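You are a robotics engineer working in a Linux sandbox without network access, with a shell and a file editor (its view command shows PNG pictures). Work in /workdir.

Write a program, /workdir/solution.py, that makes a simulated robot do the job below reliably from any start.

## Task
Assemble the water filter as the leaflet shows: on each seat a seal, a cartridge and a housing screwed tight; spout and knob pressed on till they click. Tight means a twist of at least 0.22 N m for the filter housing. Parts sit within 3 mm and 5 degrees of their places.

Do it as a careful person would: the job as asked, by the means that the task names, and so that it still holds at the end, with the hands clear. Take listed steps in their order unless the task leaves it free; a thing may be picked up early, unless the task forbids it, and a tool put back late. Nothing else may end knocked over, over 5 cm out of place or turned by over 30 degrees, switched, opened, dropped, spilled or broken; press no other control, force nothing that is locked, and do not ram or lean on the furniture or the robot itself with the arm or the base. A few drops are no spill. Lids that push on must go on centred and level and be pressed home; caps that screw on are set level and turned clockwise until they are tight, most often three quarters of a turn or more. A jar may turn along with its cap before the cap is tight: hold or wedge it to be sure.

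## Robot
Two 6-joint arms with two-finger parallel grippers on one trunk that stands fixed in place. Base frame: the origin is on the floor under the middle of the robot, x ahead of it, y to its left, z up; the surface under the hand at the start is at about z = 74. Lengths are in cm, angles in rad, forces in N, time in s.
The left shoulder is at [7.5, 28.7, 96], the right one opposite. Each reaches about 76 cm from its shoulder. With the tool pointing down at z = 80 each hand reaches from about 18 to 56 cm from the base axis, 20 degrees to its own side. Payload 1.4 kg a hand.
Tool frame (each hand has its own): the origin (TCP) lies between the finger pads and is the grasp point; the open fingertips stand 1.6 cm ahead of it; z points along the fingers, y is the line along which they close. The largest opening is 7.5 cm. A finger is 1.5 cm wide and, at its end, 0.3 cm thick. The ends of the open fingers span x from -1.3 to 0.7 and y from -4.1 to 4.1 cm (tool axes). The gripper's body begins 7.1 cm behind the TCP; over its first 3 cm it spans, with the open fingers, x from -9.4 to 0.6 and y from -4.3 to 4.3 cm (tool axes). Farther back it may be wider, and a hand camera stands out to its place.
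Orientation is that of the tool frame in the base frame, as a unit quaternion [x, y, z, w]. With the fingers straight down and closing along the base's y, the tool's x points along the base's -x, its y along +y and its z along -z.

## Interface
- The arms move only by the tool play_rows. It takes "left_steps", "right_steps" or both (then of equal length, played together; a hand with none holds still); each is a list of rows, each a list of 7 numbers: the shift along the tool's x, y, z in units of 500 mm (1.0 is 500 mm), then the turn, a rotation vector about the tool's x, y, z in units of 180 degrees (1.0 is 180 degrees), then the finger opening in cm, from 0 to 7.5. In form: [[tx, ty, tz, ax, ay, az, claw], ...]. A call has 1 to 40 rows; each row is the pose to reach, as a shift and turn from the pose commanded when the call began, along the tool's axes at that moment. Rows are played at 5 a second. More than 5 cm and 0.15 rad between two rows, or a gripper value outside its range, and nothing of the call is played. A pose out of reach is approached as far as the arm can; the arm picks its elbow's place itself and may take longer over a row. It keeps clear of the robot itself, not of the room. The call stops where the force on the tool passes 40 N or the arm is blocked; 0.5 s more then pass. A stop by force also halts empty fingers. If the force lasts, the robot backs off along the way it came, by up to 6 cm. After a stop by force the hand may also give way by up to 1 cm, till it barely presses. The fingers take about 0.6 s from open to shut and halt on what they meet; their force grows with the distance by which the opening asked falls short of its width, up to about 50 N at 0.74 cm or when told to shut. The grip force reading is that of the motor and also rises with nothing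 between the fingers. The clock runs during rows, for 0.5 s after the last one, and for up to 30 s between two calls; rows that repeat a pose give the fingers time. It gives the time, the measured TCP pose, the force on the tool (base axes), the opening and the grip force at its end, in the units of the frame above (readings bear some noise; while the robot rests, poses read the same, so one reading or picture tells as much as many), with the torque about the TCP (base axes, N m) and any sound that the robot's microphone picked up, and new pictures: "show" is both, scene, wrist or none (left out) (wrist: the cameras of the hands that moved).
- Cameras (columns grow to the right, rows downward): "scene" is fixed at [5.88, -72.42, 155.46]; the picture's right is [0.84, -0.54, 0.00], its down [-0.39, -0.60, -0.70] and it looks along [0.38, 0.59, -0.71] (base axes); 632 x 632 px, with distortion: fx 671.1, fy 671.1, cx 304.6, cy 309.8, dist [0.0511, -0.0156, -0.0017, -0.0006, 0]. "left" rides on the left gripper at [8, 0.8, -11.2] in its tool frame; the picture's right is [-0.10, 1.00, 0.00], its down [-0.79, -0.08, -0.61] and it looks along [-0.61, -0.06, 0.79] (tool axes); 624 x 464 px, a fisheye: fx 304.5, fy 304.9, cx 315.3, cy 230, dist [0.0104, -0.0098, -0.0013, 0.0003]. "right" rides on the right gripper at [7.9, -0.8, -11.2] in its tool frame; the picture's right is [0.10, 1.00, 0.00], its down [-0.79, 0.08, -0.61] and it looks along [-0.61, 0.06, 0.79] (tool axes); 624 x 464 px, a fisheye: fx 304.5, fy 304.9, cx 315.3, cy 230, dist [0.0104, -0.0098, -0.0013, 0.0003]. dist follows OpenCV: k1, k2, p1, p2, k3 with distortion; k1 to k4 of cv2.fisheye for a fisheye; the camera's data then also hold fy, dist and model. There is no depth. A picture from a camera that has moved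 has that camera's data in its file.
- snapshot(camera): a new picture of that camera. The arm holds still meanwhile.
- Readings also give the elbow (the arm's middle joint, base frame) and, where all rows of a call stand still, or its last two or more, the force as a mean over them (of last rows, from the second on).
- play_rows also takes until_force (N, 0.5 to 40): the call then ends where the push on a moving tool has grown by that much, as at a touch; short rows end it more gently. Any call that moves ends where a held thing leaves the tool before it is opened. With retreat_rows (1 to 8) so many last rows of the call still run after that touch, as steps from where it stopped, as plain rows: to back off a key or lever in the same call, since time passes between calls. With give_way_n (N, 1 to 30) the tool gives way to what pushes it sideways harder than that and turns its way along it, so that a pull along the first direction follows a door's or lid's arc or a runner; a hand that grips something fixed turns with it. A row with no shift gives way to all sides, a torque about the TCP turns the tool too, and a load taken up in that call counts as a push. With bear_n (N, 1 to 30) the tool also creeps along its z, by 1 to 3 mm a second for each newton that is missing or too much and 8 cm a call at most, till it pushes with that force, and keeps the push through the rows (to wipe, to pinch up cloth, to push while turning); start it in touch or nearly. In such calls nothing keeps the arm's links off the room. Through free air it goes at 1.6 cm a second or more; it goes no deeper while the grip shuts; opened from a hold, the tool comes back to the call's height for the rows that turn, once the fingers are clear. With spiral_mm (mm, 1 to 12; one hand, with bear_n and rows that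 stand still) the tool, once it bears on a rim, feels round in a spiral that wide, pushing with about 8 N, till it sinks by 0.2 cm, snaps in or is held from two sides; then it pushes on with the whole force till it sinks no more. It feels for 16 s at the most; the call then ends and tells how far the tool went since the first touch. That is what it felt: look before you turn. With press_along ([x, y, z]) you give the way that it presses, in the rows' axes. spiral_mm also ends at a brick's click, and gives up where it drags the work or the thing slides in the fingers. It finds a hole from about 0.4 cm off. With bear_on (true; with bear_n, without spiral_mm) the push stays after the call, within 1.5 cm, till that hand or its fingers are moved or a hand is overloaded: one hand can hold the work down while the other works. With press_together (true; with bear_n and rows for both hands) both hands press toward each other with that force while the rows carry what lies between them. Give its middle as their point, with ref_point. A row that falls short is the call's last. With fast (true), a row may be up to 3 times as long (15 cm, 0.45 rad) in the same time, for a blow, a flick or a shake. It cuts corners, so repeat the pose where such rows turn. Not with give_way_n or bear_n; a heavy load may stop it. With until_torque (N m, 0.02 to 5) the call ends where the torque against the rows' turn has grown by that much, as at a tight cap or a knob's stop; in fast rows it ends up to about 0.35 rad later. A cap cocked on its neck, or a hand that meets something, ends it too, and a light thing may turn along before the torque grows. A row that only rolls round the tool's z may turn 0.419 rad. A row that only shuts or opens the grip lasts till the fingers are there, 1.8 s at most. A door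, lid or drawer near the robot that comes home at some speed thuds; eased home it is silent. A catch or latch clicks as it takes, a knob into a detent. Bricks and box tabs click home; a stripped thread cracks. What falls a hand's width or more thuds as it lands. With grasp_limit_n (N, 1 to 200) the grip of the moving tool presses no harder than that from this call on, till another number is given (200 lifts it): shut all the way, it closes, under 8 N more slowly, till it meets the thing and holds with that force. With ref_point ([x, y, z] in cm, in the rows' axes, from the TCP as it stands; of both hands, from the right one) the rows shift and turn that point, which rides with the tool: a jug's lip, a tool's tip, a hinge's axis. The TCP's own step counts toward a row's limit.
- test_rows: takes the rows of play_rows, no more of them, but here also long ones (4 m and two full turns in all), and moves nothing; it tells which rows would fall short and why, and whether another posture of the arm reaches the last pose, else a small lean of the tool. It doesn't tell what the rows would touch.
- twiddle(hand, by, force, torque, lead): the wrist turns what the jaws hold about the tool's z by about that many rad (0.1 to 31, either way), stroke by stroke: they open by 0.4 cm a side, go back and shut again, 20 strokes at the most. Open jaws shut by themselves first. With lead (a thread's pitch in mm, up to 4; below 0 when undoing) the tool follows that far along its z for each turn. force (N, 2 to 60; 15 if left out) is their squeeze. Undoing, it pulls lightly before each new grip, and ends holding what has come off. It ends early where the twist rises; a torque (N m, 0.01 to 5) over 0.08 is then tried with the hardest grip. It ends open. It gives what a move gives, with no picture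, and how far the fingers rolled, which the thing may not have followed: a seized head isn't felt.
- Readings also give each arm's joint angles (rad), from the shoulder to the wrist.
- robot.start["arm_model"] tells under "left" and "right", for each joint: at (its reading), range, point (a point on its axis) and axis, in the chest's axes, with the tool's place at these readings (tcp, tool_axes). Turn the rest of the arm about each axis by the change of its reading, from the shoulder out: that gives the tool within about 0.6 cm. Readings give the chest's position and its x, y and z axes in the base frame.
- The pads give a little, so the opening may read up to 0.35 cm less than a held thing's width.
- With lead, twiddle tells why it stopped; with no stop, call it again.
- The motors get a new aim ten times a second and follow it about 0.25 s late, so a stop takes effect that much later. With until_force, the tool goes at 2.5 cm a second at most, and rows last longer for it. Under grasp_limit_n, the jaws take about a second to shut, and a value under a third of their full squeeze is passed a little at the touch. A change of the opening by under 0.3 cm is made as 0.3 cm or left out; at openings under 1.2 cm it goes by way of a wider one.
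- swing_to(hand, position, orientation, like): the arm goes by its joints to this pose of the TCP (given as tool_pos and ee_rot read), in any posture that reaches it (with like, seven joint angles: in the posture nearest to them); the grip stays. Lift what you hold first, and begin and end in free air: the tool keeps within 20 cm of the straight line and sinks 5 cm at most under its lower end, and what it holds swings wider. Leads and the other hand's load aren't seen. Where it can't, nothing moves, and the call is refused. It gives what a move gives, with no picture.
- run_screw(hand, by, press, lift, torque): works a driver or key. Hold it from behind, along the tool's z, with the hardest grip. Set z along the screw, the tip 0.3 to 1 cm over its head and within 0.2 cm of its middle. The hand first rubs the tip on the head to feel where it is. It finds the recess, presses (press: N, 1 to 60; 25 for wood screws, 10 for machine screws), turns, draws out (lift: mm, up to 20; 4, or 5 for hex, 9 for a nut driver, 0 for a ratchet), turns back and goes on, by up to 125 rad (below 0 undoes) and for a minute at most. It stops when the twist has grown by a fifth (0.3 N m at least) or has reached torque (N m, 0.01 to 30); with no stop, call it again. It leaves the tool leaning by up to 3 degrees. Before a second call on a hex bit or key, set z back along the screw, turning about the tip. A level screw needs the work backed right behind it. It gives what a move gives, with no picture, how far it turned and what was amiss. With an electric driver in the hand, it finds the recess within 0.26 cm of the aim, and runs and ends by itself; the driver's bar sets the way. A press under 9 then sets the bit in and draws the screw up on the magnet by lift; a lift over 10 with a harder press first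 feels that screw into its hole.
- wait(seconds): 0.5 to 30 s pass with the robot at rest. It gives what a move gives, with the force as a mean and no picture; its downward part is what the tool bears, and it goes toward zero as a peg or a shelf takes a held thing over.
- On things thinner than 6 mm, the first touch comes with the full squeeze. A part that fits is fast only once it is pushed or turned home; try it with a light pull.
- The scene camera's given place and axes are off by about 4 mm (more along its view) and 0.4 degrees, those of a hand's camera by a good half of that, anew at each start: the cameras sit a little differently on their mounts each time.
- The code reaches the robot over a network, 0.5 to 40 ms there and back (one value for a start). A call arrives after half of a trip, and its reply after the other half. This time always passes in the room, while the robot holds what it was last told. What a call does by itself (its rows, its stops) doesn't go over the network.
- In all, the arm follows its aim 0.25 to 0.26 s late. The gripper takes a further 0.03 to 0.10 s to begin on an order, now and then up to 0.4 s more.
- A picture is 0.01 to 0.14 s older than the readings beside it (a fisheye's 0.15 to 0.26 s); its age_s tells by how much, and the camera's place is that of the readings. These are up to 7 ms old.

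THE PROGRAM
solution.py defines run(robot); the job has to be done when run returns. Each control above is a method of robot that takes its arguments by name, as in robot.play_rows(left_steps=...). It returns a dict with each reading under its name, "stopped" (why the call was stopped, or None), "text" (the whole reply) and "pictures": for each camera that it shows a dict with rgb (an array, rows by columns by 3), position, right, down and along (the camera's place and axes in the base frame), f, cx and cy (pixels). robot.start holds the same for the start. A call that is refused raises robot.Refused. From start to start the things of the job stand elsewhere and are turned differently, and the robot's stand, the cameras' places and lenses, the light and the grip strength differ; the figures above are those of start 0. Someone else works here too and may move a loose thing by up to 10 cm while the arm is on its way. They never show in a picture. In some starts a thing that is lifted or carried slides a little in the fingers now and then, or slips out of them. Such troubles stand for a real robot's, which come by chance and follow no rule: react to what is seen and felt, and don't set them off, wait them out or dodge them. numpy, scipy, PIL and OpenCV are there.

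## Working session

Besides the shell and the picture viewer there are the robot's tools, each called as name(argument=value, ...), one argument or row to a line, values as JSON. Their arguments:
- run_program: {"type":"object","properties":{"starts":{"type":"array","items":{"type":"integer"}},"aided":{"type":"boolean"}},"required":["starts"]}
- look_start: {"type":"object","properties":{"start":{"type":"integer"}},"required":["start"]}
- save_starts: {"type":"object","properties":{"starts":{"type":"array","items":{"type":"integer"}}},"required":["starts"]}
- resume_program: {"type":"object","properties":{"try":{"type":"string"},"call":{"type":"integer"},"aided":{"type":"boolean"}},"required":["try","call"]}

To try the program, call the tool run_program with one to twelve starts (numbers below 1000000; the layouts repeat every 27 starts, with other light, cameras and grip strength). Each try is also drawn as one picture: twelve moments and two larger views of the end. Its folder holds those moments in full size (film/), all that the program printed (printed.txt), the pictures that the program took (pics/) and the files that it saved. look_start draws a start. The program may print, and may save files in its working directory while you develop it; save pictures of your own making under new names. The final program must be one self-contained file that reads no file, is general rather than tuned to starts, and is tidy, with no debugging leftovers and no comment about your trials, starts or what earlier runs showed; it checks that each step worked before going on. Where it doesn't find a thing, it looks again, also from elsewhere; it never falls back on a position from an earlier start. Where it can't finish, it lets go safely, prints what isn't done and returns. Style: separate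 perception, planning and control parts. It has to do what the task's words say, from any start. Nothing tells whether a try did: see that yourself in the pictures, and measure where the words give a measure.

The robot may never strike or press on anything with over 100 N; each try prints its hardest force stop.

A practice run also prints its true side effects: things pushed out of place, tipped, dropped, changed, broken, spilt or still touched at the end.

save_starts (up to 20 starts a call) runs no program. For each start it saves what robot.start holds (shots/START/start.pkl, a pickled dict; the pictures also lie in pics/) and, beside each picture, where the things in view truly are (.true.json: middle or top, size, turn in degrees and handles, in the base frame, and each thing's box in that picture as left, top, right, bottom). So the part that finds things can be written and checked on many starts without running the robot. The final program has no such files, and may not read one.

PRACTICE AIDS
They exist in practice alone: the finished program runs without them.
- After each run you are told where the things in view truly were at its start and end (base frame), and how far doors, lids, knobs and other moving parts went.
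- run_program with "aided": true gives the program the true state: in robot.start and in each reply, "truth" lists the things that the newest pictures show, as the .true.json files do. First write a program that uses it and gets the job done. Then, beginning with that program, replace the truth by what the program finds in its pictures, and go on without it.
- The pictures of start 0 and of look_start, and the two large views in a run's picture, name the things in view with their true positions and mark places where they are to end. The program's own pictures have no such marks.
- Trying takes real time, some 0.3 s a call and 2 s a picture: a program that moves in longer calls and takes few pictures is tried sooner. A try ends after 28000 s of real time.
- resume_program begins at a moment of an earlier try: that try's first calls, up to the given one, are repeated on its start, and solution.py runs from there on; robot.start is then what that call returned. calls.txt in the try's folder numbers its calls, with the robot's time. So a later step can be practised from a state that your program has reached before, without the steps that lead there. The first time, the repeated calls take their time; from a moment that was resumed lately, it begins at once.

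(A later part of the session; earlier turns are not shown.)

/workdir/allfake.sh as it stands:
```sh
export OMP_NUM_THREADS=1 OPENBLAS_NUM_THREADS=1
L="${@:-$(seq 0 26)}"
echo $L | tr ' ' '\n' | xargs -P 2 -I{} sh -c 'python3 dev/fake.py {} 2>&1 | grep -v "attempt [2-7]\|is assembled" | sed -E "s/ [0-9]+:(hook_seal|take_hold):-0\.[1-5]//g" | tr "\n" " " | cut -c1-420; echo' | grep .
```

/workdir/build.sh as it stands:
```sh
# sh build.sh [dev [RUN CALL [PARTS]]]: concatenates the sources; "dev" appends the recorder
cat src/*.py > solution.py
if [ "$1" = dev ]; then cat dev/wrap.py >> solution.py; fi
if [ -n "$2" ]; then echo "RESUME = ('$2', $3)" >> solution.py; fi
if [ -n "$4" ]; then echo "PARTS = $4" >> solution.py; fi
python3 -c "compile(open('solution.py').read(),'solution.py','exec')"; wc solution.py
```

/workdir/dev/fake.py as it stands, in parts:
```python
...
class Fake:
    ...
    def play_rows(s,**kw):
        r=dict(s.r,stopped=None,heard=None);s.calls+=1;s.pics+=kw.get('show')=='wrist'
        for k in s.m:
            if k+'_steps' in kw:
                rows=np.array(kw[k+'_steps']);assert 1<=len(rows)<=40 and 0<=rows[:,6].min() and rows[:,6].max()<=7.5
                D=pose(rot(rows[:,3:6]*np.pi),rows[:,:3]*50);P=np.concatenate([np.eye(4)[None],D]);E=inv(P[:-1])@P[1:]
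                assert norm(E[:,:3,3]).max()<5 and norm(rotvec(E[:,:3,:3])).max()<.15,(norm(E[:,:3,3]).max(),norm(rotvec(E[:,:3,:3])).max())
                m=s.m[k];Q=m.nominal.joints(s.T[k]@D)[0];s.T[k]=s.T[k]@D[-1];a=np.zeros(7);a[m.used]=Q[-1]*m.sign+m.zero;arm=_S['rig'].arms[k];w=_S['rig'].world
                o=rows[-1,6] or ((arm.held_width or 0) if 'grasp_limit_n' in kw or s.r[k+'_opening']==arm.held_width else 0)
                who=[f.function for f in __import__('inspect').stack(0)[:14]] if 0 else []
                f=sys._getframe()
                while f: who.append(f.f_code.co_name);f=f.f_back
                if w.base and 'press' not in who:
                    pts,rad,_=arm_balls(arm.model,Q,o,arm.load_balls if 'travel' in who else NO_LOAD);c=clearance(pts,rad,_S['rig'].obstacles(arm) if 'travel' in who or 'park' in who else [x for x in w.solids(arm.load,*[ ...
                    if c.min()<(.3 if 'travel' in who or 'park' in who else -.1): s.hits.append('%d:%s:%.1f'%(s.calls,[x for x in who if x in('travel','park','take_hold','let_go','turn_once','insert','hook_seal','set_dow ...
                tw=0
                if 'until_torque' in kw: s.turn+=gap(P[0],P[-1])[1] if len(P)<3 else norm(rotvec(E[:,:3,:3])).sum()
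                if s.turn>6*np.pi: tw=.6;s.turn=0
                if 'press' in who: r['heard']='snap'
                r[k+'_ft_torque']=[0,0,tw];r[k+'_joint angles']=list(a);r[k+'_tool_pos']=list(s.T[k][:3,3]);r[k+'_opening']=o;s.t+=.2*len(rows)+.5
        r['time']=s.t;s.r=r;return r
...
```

```bash
cd /workdir; sed -i "s/'turn_once','insert','hook_seal','set_down','pick_up','screw_tight','press_home')/'turn_once','slip_over_peg','set_on_neck','confirm_spout','settle_seal','hook_seal','set_down','pick_up','screw_tight','press_home','fit')/" dev/fake.py; time sh allfake.sh 0 $(seq 6 26) 2>&1 | tail -30
```

```text
layout 6 t1046 calls 339 pics 113 cpu 10 23:let_go:-0.1 36:let_go:-0.1 51:let_go:-0.1 
layout 0 t1143 calls 383 pics 124 cpu 17 51:let_go:-0.1 242:set_on_neck:-0.6 
layout 7 t1190 calls 396 pics 133 cpu 17 31:set_down:-0.1 45:let_go:-0.1 
layout 8 t1124 calls 400 pics 117 cpu 13 
layout 10 t1043 calls 353 pics 113 cpu 11 38:let_go:-0.1 299:set_down:-0.2 
layout 9 t1052 calls 343 pics 116 cpu 19 23:let_go:-0.1 38:let_go:-0.1 51:let_go:-0.1 
layout 11 t1121 calls 384 pics 122 cpu 12 51:let_go:-0.1 319:set_down:-0.2 
layout 12 t1080 calls 342 pics 118 cpu 13 23:let_go:-0.1 36:let_go:-0.1 49:let_go:-0.1 
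layout 13 t1041 calls 348 pics 113 cpu 14 23:let_go:-0.1 36:let_go:-0.1 51:let_go:-0.1 293:set_down:-0.6 294:let_go:-0.3 
layout 14 t1043 calls 327 pics 116 cpu 14 23:let_go:-0.1 36:let_go:-0.1 49:let_go:-0.1 
layout 16 t1037 calls 335 pics 118 cpu 10 23:let_go:-0.1 36:let_go:-0.1 49:let_go:-0.1 281:set_down:-0.1 
layout 15 t1084 calls 348 pics 123 cpu 18 23:let_go:-0.1 36:let_go:-0.1 49:let_go:-0.1 
layout 18 t1158 calls 413 pics 115 cpu 10 
layout 17 t1072 calls 357 pics 116 cpu 14 23:let_go:-0.1 36:let_go:-0.1 
layout 19 t1049 calls 325 pics 118 cpu 11 23:let_go:-0.1 36:let_go:-0.1 49:let_go:-0.1 
layout 20 t991 calls 326 pics 106 cpu 13 23:let_go:-0.1 38:let_go:-0.1 52:let_go:-0.1 
layout 21 t1049 calls 346 pics 116 cpu 12 23:let_go:-0.1 38:let_go:-0.1 51:let_go:-0.1 
layout 22 t1128 calls 378 pics 123 cpu 14 320:set_down:-0.3 
layout 23 t1028 calls 361 pics 110 cpu 10 328:set_down:-0.1 
layout 24 t995 calls 333 pics 106 cpu 8 23:let_go:-0.1 38:let_go:-0.1 52:let_go:-0.1 
layout 25 t1016 calls 353 pics 105 cpu 9 23:let_go:-0.1 319:set_down:-0.4 
layout 26 t1066 calls 342 pics 121 cpu 20 23:let_go:-0.1 36:let_go:-0.1 49:let_go:-0.1 215:set_down:-0.1 
real	2m37.647s
user	4m41.903s
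sys	0m17.048s
```

```bash
cd /workdir; sh build.sh dev; cp -r src src_034
```

```text
  2786  17424 135178 solution.py
```

run_program(
  starts=[100,101,102,103,104,105,106,107,108,109,110,111],
  aided=true,
)

```text
start 100: the program ran to its end; ended at 1251 s after 366 calls; force stops 0; side effects: none; picture: runs/034_start100/film.png
truly, at the start (base frame, cm): water filter base middle [43.0, 11.0, 77.3], turned -90.0 degrees; sealing ring middle [26.4, 24.2, 75.8], turned -78.0 degrees; white sediment cartridge middle [56.3, 47.8, 77.8], turned 58.0 degrees; sealing ring middle [28.1, 15.9, 75.8], turned -78.0 degrees; black carbon cartridge middle [28.2, 38.0, 77.8], turned 147.0 degrees; sealing ring middle [29.8, 7.6, 75.8], turned -78.0 degrees; orange mineral cartridge middle [46.8, 42.7, 77.8], turned 89.0 degrees; filter housing middle [38.2, -17.9, 76.8], turned -67.0 degrees; filter housing middle [28.9, -19.2, 76.8], turned 93.0 degrees; filter housing middle [60.3, -14.7, 76.8], turned -149.0 degrees; swivel spout middle [54.6, -1.1, 75.0], turned -28.0 degrees; tap knob middle [41.8, 43.5, 74.9], turned -96.0 degrees; seal rest middle [28.1, 15.9, 74.8], turned -78.0 degrees; spout holder middle [51.5, -19.0, 75.5], turned -90.0 degrees
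truly, at the end (base frame, cm): water filter base middle [43.0, 11.0, 77.3], turned -90.0 degrees; sealing ring middle [43.0, 4.0, 77.8], turned 55.0 degrees; white sediment cartridge middle [43.1, 21.5, 82.9], turned -32.0 degrees; sealing ring middle [43.0, 21.5, 77.8], turned 70.0 degrees; black carbon cartridge middle [43.1, 12.8, 82.9], turned 61.0 degrees; sealing ring middle [43.0, 12.8, 77.8], turned 54.0 degrees; orange mineral cartridge middle [43.1, 3.9, 82.9], turned 2.0 degrees; filter housing middle [43.0, 12.7, 83.1], turned 169.0 degrees; filter housing middle [43.0, 21.5, 83.1], turned -129.0 degrees; filter housing middle [43.0, 3.9, 83.1], turned -54.0 degrees; swivel spout middle [45.2, -6.0, 86.2], turned -89.0 degrees; tap knob middle [40.0, -3.5, 79.2], turned 137.0 degrees; seal rest middle [28.2, 15.9, 74.8], turned -78.0 degrees; spout holder middle [51.4, -19.0, 75.5], turned -90.0 degrees
The water filter is assembled.

start 101: the program ran to its end; ended at 1334 s after 407 calls; force stops 0; side effects: none; picture: runs/034_start101/film.png
truly, at the start (base frame, cm): water filter base middle [44.7, -7.7, 77.3], turned -96.0 degrees; sealing ring middle [28.0, 5.2, 75.8], turned -98.0 degrees; white sediment cartridge middle [56.4, 6.7, 77.8], turned -98.0 degrees; sealing ring middle [26.9, -3.2, 75.8], turned -98.0 degrees; black carbon cartridge middle [44.1, 17.2, 77.8], turned -55.0 degrees; sealing ring middle [25.7, -11.7, 75.8], turned -98.0 degrees; orange mineral cartridge middle [32.1, 16.8, 77.8], turned 73.0 degrees; filter housing middle [40.7, -33.3, 76.8], turned -15.0 degrees; filter housing middle [29.9, -37.1, 76.8], turned 86.0 degrees; filter housing middle [28.2, -23.6, 76.8], turned 91.0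 degrees; swivel spout middle [48.1, -43.9, 75.0], turned 32.0 degrees; tap knob middle [25.0, 37.3, 74.9], turned 134.0 degrees; seal rest middle [26.9, -3.2, 74.8], turned -98.0 degrees; spout holder middle [55.1, -38.4, 75.5], turned -103.0 degrees
truly, at the end (base frame, cm): water filter base middle [44.7, -7.7, 77.3], turned -96.0 degrees; sealing ring middle [44.9, -5.9, 77.8], turned -89.0 degrees; white sediment cartridge middle [45.8, 2.7, 82.9], turned -154.0 degrees; sealing ring middle [43.9, -14.6, 77.8], turned 166.0 degrees; black carbon cartridge middle [44.9, -6.0, 82.9], turned -111.0 degrees; sealing ring middle [45.8, 2.8, 77.8], turned -117.0 degrees; orange mineral cartridge middle [43.8, -14.7, 82.9], turned -28.0 degrees; filter housing middle [45.8, 2.8, 83.1], turned 151.0 degrees; filter housing middle [44.9, -6.0, 83.1], turned -19.0 degrees; filter housing middle [43.9, -14.7, 83.1], turned -5.0 degrees; swivel spout middle [44.9, -24.8, 86.2], turned -97.0 degrees; tap knob middle [40.0, -21.7, 79.2], turned 29.0 degrees; spout holder middle [55.1, -38.4, 75.5], turned -103.0 degrees
housing on seat 2, attempt 1: the housing is not where it was
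spout, attempt 1: the spout does not click
spout, attempt 2: the spout does not click
The water filter is assembled.

start 102: the program ran to its end; ended at 1371 s after 448 calls; force stops 0; side effects: none; picture: runs/034_start102/film.png
truly, at the start (base frame, cm): water filter base middle [47.0, -4.0, 77.3], turned -91.0 degrees; sealing ring middle [31.3, 0.1, 75.8], turned -81.0 degrees; white sediment cartridge middle [65.9, 25.4, 77.8], turned -91.0 degrees; sealing ring middle [32.7, -8.3, 75.8], turned -81.0 degrees; black carbon cartridge middle [42.5, 34.4, 77.8], turned 146.0 degrees; sealing ring middle [34.1, -16.6, 75.8], turned -81.0 degrees; orange mineral cartridge middle [59.8, 13.4, 77.8], turned -134.0 degrees; filter housing middle [61.9, -21.1, 76.8], turned -3.0 degrees; filter housing middle [31.8, -28.5, 76.8], turned 63.0 degrees; filter housing middle [40.7, -30.1, 76.8], turned 152.0 degrees; swivel spout middle [36.2, -41.3, 75.0], turned -3.0 degrees; tap knob middle [49.2, 34.9, 74.9], turned -170.0 degrees; seal rest middle [32.7, -8.3, 74.8], turned -81.0 degrees; spout holder middle [56.5, -34.0, 75.5], turned -90.0 degrees
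truly, at the end (base frame, cm): water filter base middle [47.0, -4.0, 77.3], turned -91.0 degrees; sealing ring middle [47.2, 6.6, 77.8], turned 13.0 degrees; white sediment cartridge middle [47.2, 6.5, 82.9], turned -180.0 degrees; sealing ring middle [46.9, -11.1, 77.8], turned -171.0 degrees; black carbon cartridge middle [47.0, -2.3, 82.9], turned 65.0 degrees; sealing ring middle [47.0, -2.3, 77.8], turned 172.0 degrees; orange mineral cartridge middle [46.9, -11.1, 82.9], turned -136.0 degrees; filter housing middle [46.9, -11.1, 83.1], turned 158.0 degrees; filter housing middle [47.2, 6.5, 83.1], turned 156.0 degrees; filter housing middle [47.1, -2.3, 83.1], turned 94.0 degrees; swivel spout middle [48.9, -21.0, 86.2], turned -91.0 degrees; tap knob middle [43.7, -18.4, 79.2], turned 101.0 degrees; spout holder middle [56.5, -34.0, 75.5], turned -90.0 degrees; seal rest middle [32.7, -8.3, 74.8], turned -81.0 degrees
knob, attempt 1: the knob does not go on
The water filter is assembled.

start 103: the program ran to its end; ended at 1339 s after 426 calls; force stops 0; side effects: none; picture: runs/034_start103/film.png
truly, at the start (base frame, cm): water filter base middle [55.0, 8.4, 77.3], turned -100.0 degrees; sealing ring middle [31.0, 4.1, 75.8], turned -85.0 degrees; white sediment cartridge middle [41.3, 7.8, 77.8], turned -9.0 degrees; sealing ring middle [31.8, -4.4, 75.8], turned -85.0 degrees; black carbon cartridge middle [45.0, 47.6, 77.8], turned 161.0 degrees; sealing ring middle [32.5, -12.9, 75.8], turned -85.0 degrees; orange mineral cartridge middle [54.9, 37.8, 77.8], turned -139.0 degrees; filter housing middle [44.4, -17.3, 76.8], turned 148.0 degrees; filter housing middle [31.5, -26.1, 76.8], turned 23.0 degrees; filter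 housing middle [45.1, -35.9, 76.8], turned 155.0 degrees; swivel spout middle [65.4, -23.2, 75.7], turned 127.0 degrees; tap knob middle [36.9, 17.4, 74.9], turned -137.0 degrees; seal rest middle [31.8, -4.4, 74.8], turned -85.0 degrees; spout holder middle [58.2, -31.7, 75.5], turned -95.0 degrees
truly, at the end (base frame, cm): water filter base middle [55.0, 8.4, 77.3], turned -100.0 degrees; sealing ring middle [56.8, 18.8, 77.8], turned -48.0 degrees; white sediment cartridge middle [56.9, 18.8, 82.9], turned -94.0 degrees; sealing ring middle [53.8, 1.4, 77.8], turned -49.0 degrees; black carbon cartridge middle [55.3, 10.0, 82.9], turned 58.0 degrees; sealing ring middle [55.4, 10.0, 77.8], turned -118.0 degrees; orange mineral cartridge middle [53.7, 1.4, 82.9], turned 124.0 degrees; filter housing middle [55.3, 10.1, 83.1], turned -100.0 degrees; filter housing middle [56.9, 18.8, 83.1], turned 116.0 degrees; filter housing middle [53.7, 1.5, 83.1], turned -83.0 degrees; swivel spout middle [54.1, -8.7, 86.2], turned -99.0 degrees; tap knob middle [49.4, -5.3, 79.2], turned -123.0 degrees; spout holder middle [58.2, -31.7, 75.5], turned -95.0 degrees
white cartridge, attempt 1: the filter base has moved
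The water filter is assembled.

start 104: the program ran to its end; ended at 1819 s after 629 calls; force stops 0; side effects: none; picture: runs/034_start104/film.png
truly, at the start (base frame, cm): water filter base middle [58.5, -4.3, 77.3], turned 89.0 degrees; sealing ring middle [44.3, 0.7, 75.8], turned -99.0 degrees; white sediment cartridge middle [44.9, 19.4, 77.8], turned 105.0 degrees; sealing ring middle [43.0, -7.7, 75.8], turned -99.0 degrees; black carbon cartridge middle [51.8, 30.5, 77.8], turned -32.0 degrees; sealing ring middle [41.7, -16.1, 75.8], turned -99.0 degrees; orange mineral cartridge middle [67.7, 20.1, 77.8], turned -75.0 degrees; filter housing middle [66.5, -34.0, 76.8], turned -7.0 degrees; filter housing middle [42.4, -33.0, 76.8], turned 66.0 degrees; filter housing middle [29.7, -17.9, 76.8], turned -11.0 degrees; swivel spout middle [46.3, -48.3, 75.0], turned 43.0 degrees; tap knob middle [48.1, 12.8, 74.9], turned 68.0 degrees; seal rest middle [43.0, -7.7, 74.8], turned -99.0 degrees; spout holder middle [55.7, -34.0, 75.5], turned -82.0 degrees
truly, at the end (base frame, cm): water filter base middle [58.2, -4.4, 77.3], turned 88.0 degrees; sealing ring middle [58.5, 2.7, 77.8], turned -7.0 degrees; white sediment cartridge middle [57.8, -14.8, 82.9], turned 30.0 degrees; sealing ring middle [57.7, -14.9, 78.3], turned -95.0 degrees; black carbon cartridge middle [58.2, -6.0, 82.9], turned -70.0 degrees; sealing ring middle [57.7, -14.9, 77.8], turned 145.0 degrees; orange mineral cartridge middle [58.5, 2.7, 82.9], turned -122.0 degrees; filter housing middle [66.5, -34.0, 76.8], turned -7.0 degrees; filter housing middle [57.8, -14.9, 83.6], turned 117.0 degrees; filter housing middle [58.5, 2.7, 83.1], turned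 144.0 degrees; swivel spout middle [56.6, 12.7, 86.2], turned 88.0 degrees; tap knob middle [61.8, 10.0, 79.2], turned 30.0 degrees; spout holder middle [55.7, -34.0, 75.5], turned -82.0 degrees
seal on seat 1, attempt 1: the seal sits badly
seal on seat 2, attempt 1: no seal was found within reach
seal on seat 2, attempt 2: no seal was found within reach
seal on seat 2, attempt 3: no seal was found within reach
seal on seat 2, attempt 4: no seal was found within reach
seal on seat 2, attempt 5: no seal was found within reach
seal on seat 2, attempt 6: no seal was found within reach
seal on seat 2, attempt 7: no seal was found within reach
housing on seat 1, attempt 1: the housing binds before it is home
housing on seat 1, attempt 2: the housing binds before it is home
housing on seat 1, attempt 3: the housing binds before it is home
housing on seat 1, attempt 4: the housing binds before it is home
housing on seat 1, attempt 5: the housing binds before it is home
housing on seat 1, attempt 6: the housing binds before it is home
housing on seat 1, attempt 7: the housing binds before it is home
Not done: seal on seat 2, housing on seat 1, housing on seat 2

start 105: the program ran to its end; ended at 1029 s after 333 calls; force stops 0; side effects: none; picture: runs/034_start105/film.png
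truly, at the start (base frame, cm): water filter base middle [50.9, 2.8, 77.3], turned -101.0 degrees; sealing ring middle [36.1, 13.3, 75.8], turned -88.0 degrees; white sediment cartridge middle [36.5, 30.9, 77.8], turned -156.0 degrees; sealing ring middle [36.4, 4.8, 75.8], turned -88.0 degrees; black carbon cartridge middle [52.7, 48.9, 77.8], turned -144.0 degrees; sealing ring middle [36.6, -3.7, 75.8], turned -88.0 degrees; orange mineral cartridge middle [61.0, 27.2, 77.8], turned -11.0 degrees; filter housing middle [36.1, -28.2, 76.8], turned 100.0 degrees; filter housing middle [30.7, -14.0, 76.8], turned 12.0 degrees; filter housing middle [51.6, -44.2, 76.8], turned -113.0 degrees; swivel spout middle [50.5, -31.9, 76.2], turned 32.0 degrees; tap knob middle [28.0, 5.1, 74.9], turned 94.0 degrees; seal rest middle [36.4, 4.8, 74.8], turned -88.0 degrees; spout holder middle [59.1, -33.9, 75.5], turned -94.0 degrees
truly, at the end (base frame, cm): water filter base middle [51.0, 2.8, 77.3], turned -101.0 degrees; sealing ring middle [53.1, 13.1, 77.8], turned -136.0 degrees; white sediment cartridge middle [53.0, 13.1, 82.9], turned 131.0 degrees; sealing ring middle [49.5, -4.1, 77.8], turned -69.0 degrees; black carbon cartridge middle [51.3, 4.5, 82.9], turned 117.0 degrees; sealing ring middle [51.2, 4.4, 77.8], turned 168.0 degrees; orange mineral cartridge middle [49.6, -4.2, 82.9], turned -86.0 degrees; filter housing middle [49.5, -4.2, 83.1], turned 159.0 degrees; filter housing middle [53.0, 13.1, 83.1], turned 161.0 degrees; filter housing middle [51.3, 4.4, 83.1], turned 157.0 degrees; swivel spout middle [61.8, -3.4, 75.0], turned 119.0 degrees; tap knob middle [45.1, -10.9, 79.2], turned 1.0 degrees; spout holder middle [59.2, -33.9, 75.5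], turned -94.0 degrees
orange cartridge, attempt 1: the orange cartridge is not where it was
spout, attempt 1: the right arm stopped: stopped in row 4 (right hand): the held thing left the tool; the commanded pose is now the measured one
spout, attempt 2: no spout was found within reach
spout, attempt 3: no spout was found within reach
spout, attempt 4: no spout was found within reach
spout, attempt 5: no spout was found within reach
spout, attempt 6: no spout was found within reach
spout, attempt 7: no spout was found within reach
Not done: spout

start 106: the program ran to its end; ended at 969 s after 318 calls; force stops 0; side effects: none; picture: runs/034_start106/film.png
truly, at the start (base frame, cm): water filter base middle [56.2, 9.7, 77.3], turned 101.0 degrees; sealing ring middle [38.1, 11.3, 75.8], turned -79.0 degrees; white sediment cartridge middle [32.4, 21.8, 77.8], turned 74.0 degrees; sealing ring middle [39.7, 3.0, 75.8], turned -79.0 degrees; black carbon cartridge middle [54.9, 35.2, 77.8], turned -69.0 degrees; sealing ring middle [41.3, -5.4, 75.8], turned -79.0 degrees; orange mineral cartridge middle [35.5, 47.1, 77.8], turned 85.0 degrees; filter housing middle [45.7, -36.9, 76.8], turned 84.0 degrees; filter housing middle [33.0, -27.5, 76.8], turned 124.0 degrees; filter housing middle [50.5, -25.6, 79.0], turned -65.0 degrees; swivel spout middle [61.4, -28.6, 75.6], turned 133.0 degrees; tap knob middle [29.5, 27.6, 74.9], turned -34.0 degrees; seal rest middle [39.7, 3.0, 74.8], turned -79.0 degrees; spout holder middle [59.7, -20.7, 75.5], turned -65.0 degrees
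truly, at the end (base frame, cm): water filter base middle [56.1, 9.6, 77.3], turned 100.0 degrees; sealing ring middle [58.0, -0.8, 77.8], turned -72.0 degrees; white sediment cartridge middle [58.0, -0.7, 82.9], turned -5.0 degrees; sealing ring middle [54.8, 16.6, 77.8], turned -171.0 degrees; black carbon cartridge middle [61.7, 34.6, 77.8], turned -70.0 degrees; sealing ring middle [56.4, 8.0, 77.8], turned -49.0 degrees; orange mineral cartridge middle [54.9, 16.7, 82.9], turned -77.0 degrees; filter housing middle [45.7, -36.9, 76.8], turned 84.0 degrees; filter housing middle [54.8, 16.6, 83.1], turned -161.0 degrees; filter housing middle [58.0, -0.7, 83.1], turned 29.0 degrees; swivel spout middle [50.8, 25.9, 86.2], turned 103.0 degrees; tap knob middle [56.5, 24.4, 79.2], turned 79.0 degrees
black cartridge, attempt 1: the black cartridge is not where it was
black cartridge, attempt 2: no black cartridge was found within reach
black cartridge, attempt 3: no black cartridge was found within reach
black cartridge, attempt 4: no black cartridge was found within reach
black cartridge, attempt 5: no black cartridge was found within reach
black cartridge, attempt 6: no black cartridge was found within reach
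black cartridge, attempt 7: no black cartridge was found within reach
Not done: black cartridge, housing on seat 2

start 107: the program ran to its end; ended at 1240 s after 368 calls; force stops 0; side effects: none; picture: runs/034_start107/film.png
truly, at the start (base frame, cm): water filter base middle [43.0, 6.0, 77.3], turned -90.0 degrees; sealing ring middle [30.0, 12.0, 75.8], turned -97.0 degrees; white sediment cartridge middle [36.2, 37.8, 77.8], turned 153.0 degrees; sealing ring middle [29.0, 3.5, 75.8], turned -97.0 degrees; black carbon cartridge middle [54.1, 6.3, 77.8], turned -126.0 degrees; sealing ring middle [28.0, -4.9, 75.8], turned -97.0 degrees; orange mineral cartridge middle [58.1, 25.1, 77.8], turned 101.0 degrees; filter housing middle [34.1, -19.1, 76.8], turned 164.0 degrees; filter housing middle [55.1, -12.3, 76.8], turned -116.0 degrees; filter housing middle [31.2, -31.0, 76.8], turned -151.0 degrees; swivel spout middle [52.3, -25.0, 75.4], turned -170.0 degrees; tap knob middle [34.6, 28.8, 74.9], turned -85.0 degrees; seal rest middle [29.0, 3.5, 74.8], turned -97.0 degrees; spout holder middle [48.6, -26.5, 75.5], turned -97.0 degrees
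truly, at the end (base frame, cm): water filter base middle [43.0, 6.0, 77.3], turned -90.0 degrees; sealing ring middle [43.0, 7.8, 77.8], turned 27.0 degrees; white sediment cartridge middle [42.9, 16.5, 82.9], turned 63.0 degrees; sealing ring middle [43.1, -1.1, 77.8], turned 180.0 degrees; black carbon cartridge middle [43.0, 7.7, 82.9], turned 141.0 degrees; sealing ring middle [43.0, 16.6, 77.8], turned 69.0 degrees; orange mineral cartridge middle [43.0, -1.1, 82.9], turned 6.0 degrees; filter housing middle [43.0, 16.5, 83.1], turned -137.0 degrees; filter housing middle [43.0, 7.7, 83.1], turned 170.0 degrees; filter housing middle [43.0, -1.1, 83.1], turned 169.0 degrees; swivel spout middle [45.2, -11.0, 86.2], turned -90.0 degrees; tap knob middle [40.0, -8.5, 79.2], turned 149.0 degrees; spout holder middle [48.7, -25.9, 75.5], turned -98.0 degrees
The water filter is assembled.

start 108: the program ran to its end; ended at 1023 s after 331 calls; force stops 0; side effects: none; picture: runs/034_start108/film.png
truly, at the start (base frame, cm): water filter base middle [53.6, -3.9, 77.3], turned -63.0 degrees; sealing ring middle [35.1, 5.6, 75.8], turned -92.0 degrees; white sediment cartridge middle [36.3, 21.7, 77.8], turned -13.0 degrees; sealing ring middle [34.8, -2.9, 75.8], turned -92.0 degrees; black carbon cartridge middle [50.8, 36.6, 77.8], turned 81.0 degrees; sealing ring middle [34.6, -11.4, 75.8], turned -92.0 degrees; orange mineral cartridge middle [43.4, 20.6, 77.8], turned -92.0 degrees; filter housing middle [51.6, -48.8, 76.8], turned 174.0 degrees; filter housing middle [45.9, -31.9, 76.8], turned 14.0 degrees; filter housing middle [29.7, -31.3, 76.8], turned 111.0 degrees; swivel spout middle [39.9, -38.3, 75.0], turned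 71.0 degrees; tap knob middle [29.9, 12.9, 74.9], turned 84.0 degrees; seal rest middle [34.8, -2.9, 74.8], turned -92.0 degrees; spout holder middle [56.5, -34.0, 75.5], turned -90.0 degrees
truly, at the end (base frame, cm): water filter base middle [53.6, -3.9, 77.3], turned -63.0 degrees; sealing ring middle [48.8, 5.4, 77.8], turned -126.0 degrees; white sediment cartridge middle [48.9, 5.4, 82.9], turned -77.0 degrees; sealing ring middle [56.9, -10.3, 77.8], turned -107.0 degrees; black carbon cartridge middle [52.9, -2.4, 82.9], turned 84.0 degrees; sealing ring middle [52.8, -2.4, 77.8], turned -90.0 degrees; orange mineral cartridge middle [56.9, -10.2, 82.9], turned -156.0 degrees; filter housing middle [48.9, 5.5, 83.1], turned -44.0 degrees; filter housing middle [56.8, -10.2, 83.1], turned -173.0 degrees; filter housing middle [52.8, -2.4, 83.1], turned -180.0 degrees; swivel spout middle [39.6, -39.3, 75.0], turned -103.0 degrees; tap knob middle [57.5, -18.2, 79.2], turned 12.0 degrees; spout holder middle [56.5, -34.0, 75.5], turned -90.0 degrees
spout, attempt 1: the right arm stopped: stopped in row 5 (right hand): the held thing left the tool; the commanded pose is now the measured one
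spout, attempt 2: no spout was found within reach
spout, attempt 3: no spout was found within reach
spout, attempt 4: no spout was found within reach
spout, attempt 5: no spout was found within reach
spout, attempt 6: no spout was found within reach
spout, attempt 7: no spout was found within reach
Not done: spout

start 109: the program ran to its end; ended at 1301 s after 424 calls; force stops 0; side effects: none; picture: runs/034_start109/film.png
truly, at the start (base frame, cm): water filter base middle [53.0, -3.1, 77.3], turned -84.0 degrees; sealing ring middle [35.7, 8.7, 75.8], turned -86.0 degrees; white sediment cartridge middle [44.7, 19.1, 77.8], turned -84.0 degrees; sealing ring middle [36.3, 0.2, 75.8], turned -86.0 degrees; black carbon cartridge middle [61.0, 34.9, 77.8], turned 63.0 degrees; sealing ring middle [36.9, -8.3, 75.8], turned -86.0 degrees; orange mineral cartridge middle [53.2, 35.5, 77.8], turned -62.0 degrees; filter housing middle [38.4, -21.2, 76.8], turned 120.0 degrees; filter housing middle [42.2, -37.0, 76.8], turned -97.0 degrees; filter housing middle [51.6, -41.1, 76.8], turned -91.0 degrees; swivel spout middle [69.2, -17.2, 75.0], turned 9.0 degrees; tap knob middle [42.2, 30.3, 74.9], turned 116.0 degrees; seal rest middle [36.3, 0.2, 74.8], turned -86.0 degrees; spout holder middle [61.5, -34.0, 75.5], turned -90.0 degrees
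truly, at the end (base frame, cm): water filter base middle [52.7, -3.2, 77.3], turned -85.0 degrees; sealing ring middle [53.4, -10.3, 77.8], turned 166.0 degrees; white sediment cartridge middle [51.8, 7.2, 82.9], turned -168.0 degrees; sealing ring middle [52.5, -1.6, 77.8], turned -69.0 degrees; black carbon cartridge middle [52.6, -1.5, 82.9], turned -18.0 degrees; sealing ring middle [51.8, 7.2, 77.8], turned -11.0 degrees; orange mineral cartridge middle [53.4, -10.3, 82.9], turned -164.0 degrees; filter housing middle [53.4, -10.3, 83.1], turned -170.0 degrees; filter housing middle [52.6, -1.5, 83.1], turned 159.0 degrees; filter housing middle [51.8, 7.2, 83.1], turned 140.0 degrees; swivel spout middle [56.5, -19.9, 86.2], turned -84.0 degrees; tap knob middle [51.1, -17.9, 79.2], turned 33.0 degrees; spout holder middle [61.5, -34.0, 75.5], turned -90.0 degrees
The water filter is assembled.

start 110: the program ran to its end; ended at 1429 s after 453 calls; force stops 0; side effects: none; picture: runs/034_start110/film.png
truly, at the start (base frame, cm): water filter base middle [43.6, -2.8, 77.3], turned -90.0 degrees; sealing ring middle [32.6, 11.0, 75.8], turned -95.0 degrees; white sediment cartridge middle [44.6, 21.3, 77.8], turned 50.0 degrees; sealing ring middle [31.9, 2.5, 75.8], turned -95.0 degrees; black carbon cartridge middle [40.2, 32.5, 77.8], turned 33.0 degrees; sealing ring middle [31.2, -6.0, 75.8], turned -95.0 degrees; orange mineral cartridge middle [45.5, 42.3, 77.8], turned -100.0 degrees; filter housing middle [35.1, -31.0, 76.8], turned -91.0 degrees; filter housing middle [25.4, -22.3, 76.8], turned 103.0 degrees; filter housing middle [61.5, -34.0, 76.8], turned 68.0 degrees; swivel spout middle [62.0, -10.0, 75.5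], turned 69.0 degrees; tap knob middle [62.0, 2.2, 74.9], turned -19.0 degrees; seal rest middle [31.9, 2.5, 74.8], turned -95.0 degrees; spout holder middle [51.5, -34.0, 75.5], turned -90.0 degrees
truly, at the end (base frame, cm): water filter base middle [43.6, -2.8, 77.3], turned -90.0 degrees; sealing ring middle [43.7, 7.7, 77.8], turned -83.0 degrees; white sediment cartridge middle [43.6, 7.7, 82.9], turned 64.0 degrees; sealing ring middle [43.5, -1.1, 77.8], turned 176.0 degrees; black carbon cartridge middle [43.5, -1.1, 82.9], turned -18.0 degrees; sealing ring middle [43.6, -9.9, 77.8], turned 129.0 degrees; orange mineral cartridge middle [43.5, -9.9, 82.9], turned 160.0 degrees; filter housing middle [43.6, -1.1, 83.1], turned 146.0 degrees; filter housing middle [43.6, 7.7, 83.1], turned 141.0 degrees; filter housing middle [43.5, -9.9, 83.1], turned 159.0 degrees; swivel spout middle [45.7, -19.8, 86.2], turned -90.0 degrees; tap knob middle [40.5, -17.3, 79.2], turned -61.0 degrees; spout holder middle [51.5, -34.0, 75.5], turned -90.0 degrees
housing on seat 1, attempt 1: the right arm stopped: out of reach
spout, attempt 1: the right hand missed its grip
spout, attempt 2: the right hand missed its grip
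spout, attempt 3: the right arm stopped: stopped in row 8 (right hand): the held thing left the tool; the commanded pose is now the measured one
spout, attempt 4: the spout does not go on
The water filter is assembled.

start 111: the program ran to its end; ended at 1473 s after 508 calls; force stops 0; side effects: none; picture: runs/034_start111/film.png
truly, at the start (base frame, cm): water filter base middle [65.3, -1.1, 77.3], turned 98.0 degrees; sealing ring middle [43.8, 9.1, 75.8], turned -97.0 degrees; white sediment cartridge middle [54.1, 40.6, 77.8], turned -91.0 degrees; sealing ring middle [42.7, 0.7, 75.8], turned -97.0 degrees; black carbon cartridge middle [40.0, 29.4, 77.8], turned -156.0 degrees; sealing ring middle [41.5, -7.6, 75.8], turned -98.0 degrees; orange mineral cartridge middle [55.9, 20.9, 77.8], turned 89.0 degrees; filter housing middle [45.0, -42.9, 76.8], turned -176.0 degrees; filter housing middle [34.5, -29.7, 76.8], turned 36.0 degrees; filter housing middle [37.8, -17.1, 76.8], turned 3.0 degrees; swivel spout middle [49.2, -17.1, 75.0], turned 2.0 degrees; tap knob middle [59.0, 27.4, 74.9], turned -7.0 degrees; seal rest middle [42.7, 0.7, 74.8], turned -97.0 degrees
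truly, at the end (base frame, cm): water filter base middle [65.3, -1.1, 77.3], turned 97.0 degrees; sealing ring middle [65.5, -2.8, 77.8], turned 180.0 degrees; white sediment cartridge middle [66.6, -11.5, 82.9], turned -130.0 degrees; sealing ring middle [66.6, -11.6, 77.8], turned -96.0 degrees; black carbon cartridge middle [65.5, -2.8, 82.9], turned 152.0 degrees; sealing ring middle [64.3, 5.9, 77.8], turned -161.0 degrees; orange mineral cartridge middle [64.3, 5.9, 82.9], turned 63.0 degrees; filter housing middle [66.6, -11.5, 83.1], turned -180.0 degrees; filter housing middle [65.5, -2.8, 83.1], turned 147.0 degrees; filter housing middle [64.3, 5.9, 83.1], turned 174.0 degrees; swivel spout middle [60.9, 15.4, 86.2], turned 98.0 degrees; tap knob middle [66.3, 13.6, 79.2], turned 27.0 degrees; spout holder middle [61.5, -29.0, 75.5], turned -90.0 degrees
white cartridge, attempt 1: the white cartridge is not where it was
The water filter is assembled.
```

```bash
cd /workdir; cat sec.sh ff.sh; grep -n "=====" runs/034_start104/out.txt | head -4; sed -n 1,200p runs/034_start104/out.txt | awk '/===== seal on seat 2/{c++} c<1||n++<12' | cut -c1-200 | tail -75
```

```text
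# sec.sh RUN FROM TO [width]: lines of a log between two call numbers
awk -v a=$2 -v b=$3 '$1>=a && $1<=b' runs/$1/out.txt | sed -E 's/ +/ /g' | cut -c1-${4:-160}
sh sec.sh $1 $2 $3 400 | grep -vE "plan_stroke|plan_leg none|plan_rescue .* none" | sed -E 's/ [0-9.]+\/[0-9.]+ ([0-9.]+\/[0-9.]+ )+held/ held/' | cut -c1-${4:-150} | uniq; echo
16: 12 ===== seal on seat 3 t36 cpu11
44: 26 ===== seal on seat 1 t86 cpu12
163:142 ===== seal on seat 2 t405 cpu17
196:321 ===== white cartridge t977 cpu30
 79 slide 1 lag [-0.09 -0.03 -0.02] F [-3. -0.5 0.8] 
 81 sight_base [0.03 -0.05 -0.02] 0.2 0.96/0.97 0.96/0.87  
 81 fit_seated [0.27 -0.25 3.72] tilt [16. -7.] yaw -162 1.00/0.83 1.00/0.83 1.00/0.83 | T [-11.1 -0.18 3.94] tilt 18 yaw 67 
 81 plan_touch draw 0.4 [-0.44 -0.9 0.] lean19 
 84 slide 1 lag [0.01 -0.17 0.05] F [-6.5 -1.7 -0.1] 
 85 press 7 N clicks 0 
 86 slide 3 lag [-0.05 -0.12 -0.03] F [-6.5 -2.4 0.4] 
 88 sight_base [-0.12 0.02 -0.12] 0.3 0.96/0.96 0.96/0.86  
 88 fit_seated [0.29 -0.27 3.69] tilt [16. -7.] yaw 150 0.99/0.84 0.99/0.84 1.00/0.82 | T [-11.1 -0.18 3.94] tilt 18 yaw 67 
 88 plan_touch push 0.6 [0.43 0.9 -0.] lean29 
 91 slide 1 lag [0.08 0.08 -0.08] F [2.6 1.2 0.3] 
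 92 slide 1 lag [0.14 -0.03 0.31] F [-3.9 -2.3 0.1] 
 93 MISHAP the seal sits badly
 93 plan_leg right 0.2 [42.63 -7.52 75.78] lean19 o1.3 -> site lean21 
 93 plan_leg right 5.3 [58.14 -14.4 78.44] lean27 o1.3 -> site lean30 
 95 sight_base [-0.02 0.45 0.05] 0.9 0.96/0.82 0.96/0.80  
 95 pick_up t272
 95  follow seal [-0.19 0.36 0.01] 1.00/1.00  
 96  follow seal [-0.08 -0.07 0.06] 0.99/0.95  
 98  shut w0.47 of 0.47 
 99  fit_held [-0.11 -0.15 -0.04] 5.1 1.00/0.64 w0.47 
 99 plan_leg right 0.1 [42.43 -7.14 79.95] lean16 o1.3 -> site lean22 
100 fit_held [-0.03 0.02 0.05] 0.5 1.00/0.64 w0.48 
100 sight_base [-0.07 0.34 0.12] 0.6 0.97/0.67 0.95/0.60 held at [-14.63 3.64 14.92] tilt [6. 7.] | T [-14.67 3.66 15.04] tilt 10 yaw -177 
100 sight_base [-0.07 0.34 0.12] 0.6 0.97/0.67 0.95/0.60 held at [-14.63 3.64 14.92] tilt [6. 7.] | T [-14.67 3.66 15.04] tilt 10 yaw -177 
100 put_on t287
101  fit_held [0. 0. 0.01] 0.2 0.96/0.64 w0.48 
101  fit_held [-0. 0. 0.01] 0.1 0.96/0.64 w0.48 
101  sight_base [-0.02 -0.11 -0.06] 0.1 0.92/0.48 held at [-11.63 0.37 7.06] tilt [-2. 7.] | T [-11.71 0.41 7.24] tilt 8 yaw -174 
102  fit_held [-0. -0.01 -0.02] 1.2 0.67/0.65 0.73/0.64 0.73/0.64 w0.48 
102  sight_base [0. -0.02 -0.] 0.1 0.92/0.49 held at [-11.59 0.42 4.71] tilt [-1. 7.] | T [-11.61 0.41 4.84] tilt 7 yaw -174 
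104  let_go lag [-0.57 -0.2 0.22]
107 -- settle_seal t303
108 sight_base [-0.1 0.2 0.03] 0.5 0.97/0.74 0.98/0.60  
108 fit_seated [-0.14 0.3 4.62] tilt [5. -0.] yaw -74 0.58/0.94 0.72/1.00 0.75/1.00 | T [-11.2 -0.08 3.94] tilt 17 yaw 67 
108 plan_touch draw 1.9 [0.91 0.41 0.] lean52 
112 slide 1 lag [0.19 0.02 -0.3] F [1.2 1.6 -1.] 
113 press 7 N clicks 0 
114 slide 3 lag [-0. -0.01 -0.36] F [-1.7 -1.1 -0.9] 
116 sight_base [-0.14 -0.02 -0.01] 0.2 0.86/0.50 1.00/0.58 0.86/0.50  
116 fit_seated [-0.08 0.1 3.38] tilt [5. 5.] yaw -74 0.71/0.77 0.71/0.77 0.72/0.76 | T [-11.5 0.12 3.04] tilt 0 yaw 65 
116 plan_touch push 0.3 [-0.7 0.72 0.] lean19 
119 slide 1 lag [0.01 0.19 -0.] F [1.3 0.9 -0.5] 
120 slide 1 lag [0. -0.15 -0.13] F [-7.1 -2.6 0.3] 
122 sight_base [-0.01 0.07 -0.02] 0.3 0.94/0.94 0.97/0.84  
122 fit_seated [-0.02 0.02 3.31] tilt [-4. 5.] yaw -75 0.80/0.81 0.80/0.81 0.80/0.81 | T [-11.5 0.12 3.04] tilt 0 yaw 65 
122 plan_touch draw 1.5 [0.83 0.55 0.] lean38 
125 slide 1 lag [0.07 0.1 -0.02] F [0.2 0.9 -0.4] 
126 press 7 N clicks 0 
127 slide 3 lag [0.04 0.05 -0.03] F [-2.6 -0.3 0.] 
129 sight_base [-0.16 0.01 0.03] 0.3 0.86/0.51 0.99/0.60 0.86/0.51  
129 fit_seated [-0.1 0.08 3.36] tilt [4. 5.] yaw -74 0.71/0.77 0.69/0.77 0.69/0.77 | T [-11.5 0.12 3.04] tilt 0 yaw 65 
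129 plan_touch push 0.3 [-0.71 0.7 -0.] lean19 
132 slide 1 lag [0.05 0.16 0.15] F [6.9 2.5 -0.4] 
133 slide 1 lag [0. -0.16 -0.11] F [0.1 -0.9 -0.8] 
135 sight_base [0.01 0.03 -0.01] 0.3 0.96/0.94 0.98/0.84  
135 fit_seated [-0.03 0.02 3.32] tilt [-4. 5.] yaw -75 0.82/0.81 0.82/0.81 0.79/0.80 | T [-11.5 0.12 3.04] tilt 0 yaw 65 
135 plan_touch draw 1.0 [0.69 0.72 0.] lean29 
138 slide 1 lag [-0.07 -0.01 0.14] F [-9.3 -5.2 -0.2] 
139 press 7 N clicks 0 
140 slide 3 lag [-0. 0.03 0.2] F [-1.2 -1.2 -0.1] 
142 sight_base [-0.11 -0.06 -0.06] 0.2 0.99/0.71 0.96/0.69  
142 fit_seated [-0.09 -0.05 3.35] tilt [0. 1.] yaw -75 0.80/0.81 0.79/0.82 0.79/0.81 | T [-11.5 0.12 3.04] tilt 0 yaw 65 
142 ===== seal on seat 2 t405 cpu17
142 plan_leg right 5.3 [58.14 -14.4 78.44] lean27 o1.3 -> site lean30 
144 sight_base [-0.03 -0.02 0.08] 0.2 0.96/0.95 0.96/0.85  
144 follow seal NONE 0.45/0.70 0.50/0.68 | T [58.2 -14.8 78.3] tilt 0 yaw -78 
144 review CHANGED ['seal'] 
144 search seal
145  sight_base [-0.02 -0.04 0.1] 0.4 0.96/0.99 0.94/0.89  
146  sight_base [0.05 0.21 0.04] 0.3 0.64/0.80 0.97/0.89 0.99/0.76  
171 MISHAP no seal was found within reach
171 search seal
172  sight_base [0.03 0.17 -0.03] 0.3 0.91/0.94 0.98/0.81  
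173  sight_base [-0.05 -0.06 0.09] 0.5 0.96/0.85 0.95/0.78  
```

```bash
cd /workdir; sh sec.sh 034_start104 26 79 200; for s in 100 101 102 103 105 106 107 108 109 110 111; do echo -n "$s: "; awk '/===== seal/{printf "| "} /settle_seal/{printf "S"} /plan_touch/{printf " %s",$3} /=====.*cartridge/{exit}' runs/034_start$s/out.txt; echo; done
```

```text
 26 sight_base [0.11 0.23 0.2] 0.9 0.89/1.00 0.93/0.91 
 26 fit_seated [0. -0.09 2.99] tilt [0. 1.] yaw 0 0.98/0.64 0.98/0.64 0.98/0.64 | T [6.1 -0.08 3.04] tilt 0 yaw -95 
 26 ===== seal on seat 1 t86 cpu12
 26 plan_leg right 0.2 [42.63 -7.52 75.78] lean19 o1.3 -> site lean21 
 26 plan_leg right 0.2 [41.13 -15.87 75.77] lean20 o1.3 -> site lean21 
 29 sight_base [0.01 0.29 0.13] 0.4 0.90/0.58 0.97/0.52 
 29 review CHANGED [] 
 29 plan_leg right 0.2 [42.63 -7.52 75.78] lean19 o1.3 -> site lean21 
 29 plan_leg right 0.2 [41.13 -15.87 75.77] lean20 o1.3 -> site lean21 
 29 pick_up t95
 29 follow seal [-0.04 0.19 0.] 1.00/1.00 
 30 follow seal [-0.1 0.1 0.07] 0.99/0.94 
 32 shut w0.47 of 0.47 
 33 fit_held [-0.18 0.06 -0.03] 2.1 0.95/0.69 w0.48 
 33 plan_leg right 0.0 [40.89 -15.46 79.88] lean20 o1.3 -> site lean21 
 34 fit_held [0. 0.01 -0.02] 0.6 0.98/0.69 w0.48 
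 34 sight_base [-0.15 -0.03 -0.1] 0.3 0.98/0.62 0.91/0.64 held at [-13.34 4.34 14.67] tilt [-11. -1.] | T [-13.38 4.38 14.64] tilt 13 yaw 58 
 34 sight_base [-0.15 -0.03 -0.1] 0.3 0.98/0.62 0.91/0.64 held at [-13.34 4.34 14.67] tilt [-11. -1.] | T [-13.38 4.38 14.64] tilt 13 yaw 58 
 34 put_on t112
 35 fit_held [-0.02 -0. 0.04] 0.3 1.00/0.69 w0.48 
 35 fit_held [-0. -0. 0.01] 0.0 1.00/0.69 w0.48 
 35 sight_base [-0.01 0.03 0.09] 0.1 0.93/0.47 held at [-11.96 0.17 6.69] tilt [-6. 4.] | T [-11.91 0.31 6.74] tilt 8 yaw 66 
 36 fit_held [-0.01 -0.01 0.02] 0.2 1.00/0.68 w0.48 
 36 sight_base [-0.02 0.07 0.01] 0.1 0.94/0.44 held at [-11.99 0.19 4.65] tilt [-6. 4.] | T [-11.91 0.31 4.74] tilt 7 yaw 67 
 38 let_go lag [0.09 0.09 0.36]
 40 -- settle_seal t127
 41 sight_base [-0.12 -0.1 -0.04] 0.2 0.96/0.64 0.91/0.60 
 41 fit_seated [0.25 -0.35 3.62] tilt [15. -7.] yaw 165 0.97/0.91 1.00/0.90 1.00/0.90 | T [-11. -0.17 3.94] tilt 19 yaw 67 
 41 plan_touch draw 0.4 [-0.45 -0.89 0.] lean19 
 45 slide 1 lag [0.11 0.09 0.38] F [0.9 0.6 0.3] 
 46 press 7 N clicks 0 
 47 slide 3 lag [0.1 0.09 0.45] F [-9.3 -3.2 -0.4] 
 49 sight_base [-0.26 0.05 -0.14] 0.3 0.97/0.72 0.96/0.70 
 49 fit_seated [0.33 -0.23 3.82] tilt [16. -9.] yaw 0 1.00/0.88 0.99/0.89 1.00/0.86 | T [-11. -0.17 3.94] tilt 19 yaw 67 
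 49 plan_touch push 0.7 [0.49 0.87 -0.] lean29 
 52 slide 1 lag [0.13 0.19 -0.06] F [2. 1.2 0.2] 
 53 slide 1 lag [0.12 -0.05 0.22] F [-0.1 -1.3 -0.7] 
 55 sight_base [-0.03 0.06 0.03] 0.3 0.95/0.94 0.95/0.85 
 55 fit_seated [0.35 -0.3 3.72] tilt [16. -8.] yaw 104 0.99/0.84 1.00/0.84 0.99/0.84 | T [-11.1 -0.18 3.94] tilt 19 yaw 67 
 55 plan_touch draw 0.4 [-0.46 -0.89 0.] lean19 
 58 slide 1 lag [-0.05 -0.03 0.06] F [1.5 -0.4 -0.1] 
 59 press 7 N clicks 0 
 60 slide 3 lag [0.07 -0.04 0.35] F [1.8 1.5 0.7] 
 62 sight_base [-0.07 0. -0.05] 0.2 0.96/0.94 0.96/0.86 
 62 fit_seated [0.31 -0.29 3.7] tilt [16. -7.] yaw 119 0.97/0.84 0.97/0.84 0.97/0.84 | T [-11.1 -0.18 3.94] tilt 18 yaw 67 
 62 plan_touch push 0.6 [0.43 0.9 -0.] lean29 
 65 slide 1 lag [0.1 0.18 -0.18] F [1.7 1. 0.3] 
 66 slide 1 lag [-0. -0.05 -0.09] F [-2.8 -1.3 -0.2] 
 68 sight_base [-0.01 -0.01 -0.02] 0.2 0.96/0.94 0.96/0.85 
 68 fit_seated [0.3 -0.27 3.72] tilt [16. -7.] yaw 166 1.00/0.83 1.00/0.83 1.00/0.83 | T [-11.1 -0.18 3.94] tilt 18 yaw 67 
 68 plan_touch draw 0.4 [-0.44 -0.9 0.] lean19 
 71 slide 1 lag [-0.03 0.01 -0.12] F [-8.1 -1.9 0.6] 
 72 press 7 N clicks 0 
 73 slide 3 lag [-0.04 -0.07 0.16] F [-2.3 -0.4 -0.7] 
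 75 sight_base [-0.04 0.02 -0.03] 0.3 0.96/0.98 0.95/0.88 
 75 fit_seated [0.31 -0.27 3.72] tilt [16. -7.] yaw 119 1.00/0.83 1.00/0.84 1.00/0.84 | T [-11.1 -0.18 3.94] tilt 18 yaw 67 
 75 plan_touch push 0.6 [0.43 0.9 -0.] lean29 
 78 slide 1 lag [0.01 0.15 -0.18] F [2.1 0.7 0.4] 
 79 slide 1 lag [-0.09 -0.03 -0.02] F [-3. -0.5 0.8] 
100: | S| S| S
101: | S| S push draw| S
102: | S| S draw| S
103: | S draw| S| S draw
105: | S| S| S push draw
106: | S draw| S| S draw push draw
107: | S| S| S
108: | S| S| S
109: | S| S| S
110: | S| S| S draw
111: | S draw push draw| S| S draw push draw push draw push
```

```bash
cd /workdir; cat dev/pic.py dev/ov.py | cut -c1-240; R=034 H=90 S=400 C=4 python3 dev/ov.py fit_seated seal 104:42 104:43 104:44 104:48 104:49 104:50 104:55 104:56 104:61 104:62 104:68 104:69 104:75 104:81 104:88
```

```text
# pic.py RUN N N N ...: montage of recorded pictures (rotated upright)
import sys,cv2,glob,numpy as np
r=sys.argv[1];ims=[]
for n in sys.argv[2:]:
    if ':' in n: r,n=n.split(':')
    I=cv2.imread(glob.glob('/workdir/runs/%s/c%03d_*.png'%(r,int(n)))[0]);I=cv2.resize(I,(624,464));cv2.putText(I,n,(5,20),0,.7,(0,255,255),2);ims.append(I)
c=2 if len(ims) in(2,4) else min(3,len(ims))
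while len(ims)%c: ims.append(ims[0]*0)
I=np.vstack([np.hstack(ims[i:i+c]) for i in range(0,len(ims),c)]);cv2.imwrite('/workdir/v/a.png',I if c<3 else cv2.resize(I,None,fx=.75,fy=.75,interpolation=cv2.INTER_AREA))
# ov.py NAME KIND run:n ... : zoomed overlays; green = result, red = argument (guess)
exec(open('/workdir/dev/pc.py').read())
name,kind=sys.argv[1:3];ims=[];H=int(os.environ.get('H',60));S=int(os.environ.get('S',360))
for a in sys.argv[3:]:
    run,n=a.split(':');run=run if '_' in run else os.environ.get('R','030')+'_start'+run
    d=next(percepts(run,name,kind,[int(n)]));v=d.view;K=d.thing.kind
    if name=='fit_held': Ts=[v.tool@d.args[1],v.tool@d.result]
    elif name=='follow': Ts=[d.thing.pose,d.result]
    else: Ts=[d.args[1]@inv(d.world.base.pose)@d.thing.pose,None if d.result is None else d.args[1]@d.result]
    c=v.project(apply(Ts[0],K.centre));k=S/(2*H);M=np.array([[k,0,-(c[0]-H)*k],[0,k,-(c[1]-H)*k]])
    I=cv2.warpAffine(v.rgb[:,:,::-1],M,(S,S),flags=cv2.INTER_CUBIC);I=np.uint8(255*(I/255.)**0.7)
    for T,col in zip(Ts,((0,0,255),(0,255,0))):
        if T is None: continue
        P=K.outline(apply(inv(T),v.eye)).moved(T).points
        for x,y in v.project(P)[v.shows(P)]@M[:,:2].T+M[:,2]: cv2.circle(I,(int(x),int(y)),1,col,-1)
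    cv2.putText(I,a,(5,20),0,.6,(0,255,255),2);ims.append(I)
c=min(len(ims),int(os.environ.get('C',4)))
while len(ims)%c: ims.append(ims[0]*0)
cv2.imwrite('/workdir/v/a.png',np.vstack([np.hstack(ims[i:i+c]) for i in range(0,len(ims),c)]))Traceback (most recent call last):
  File "/workdir/dev/ov.py", line 6, in <module>
    d=next(percepts(run,name,kind,[int(n)]));v=d.view;K=d.thing.kind
StopIteration
```

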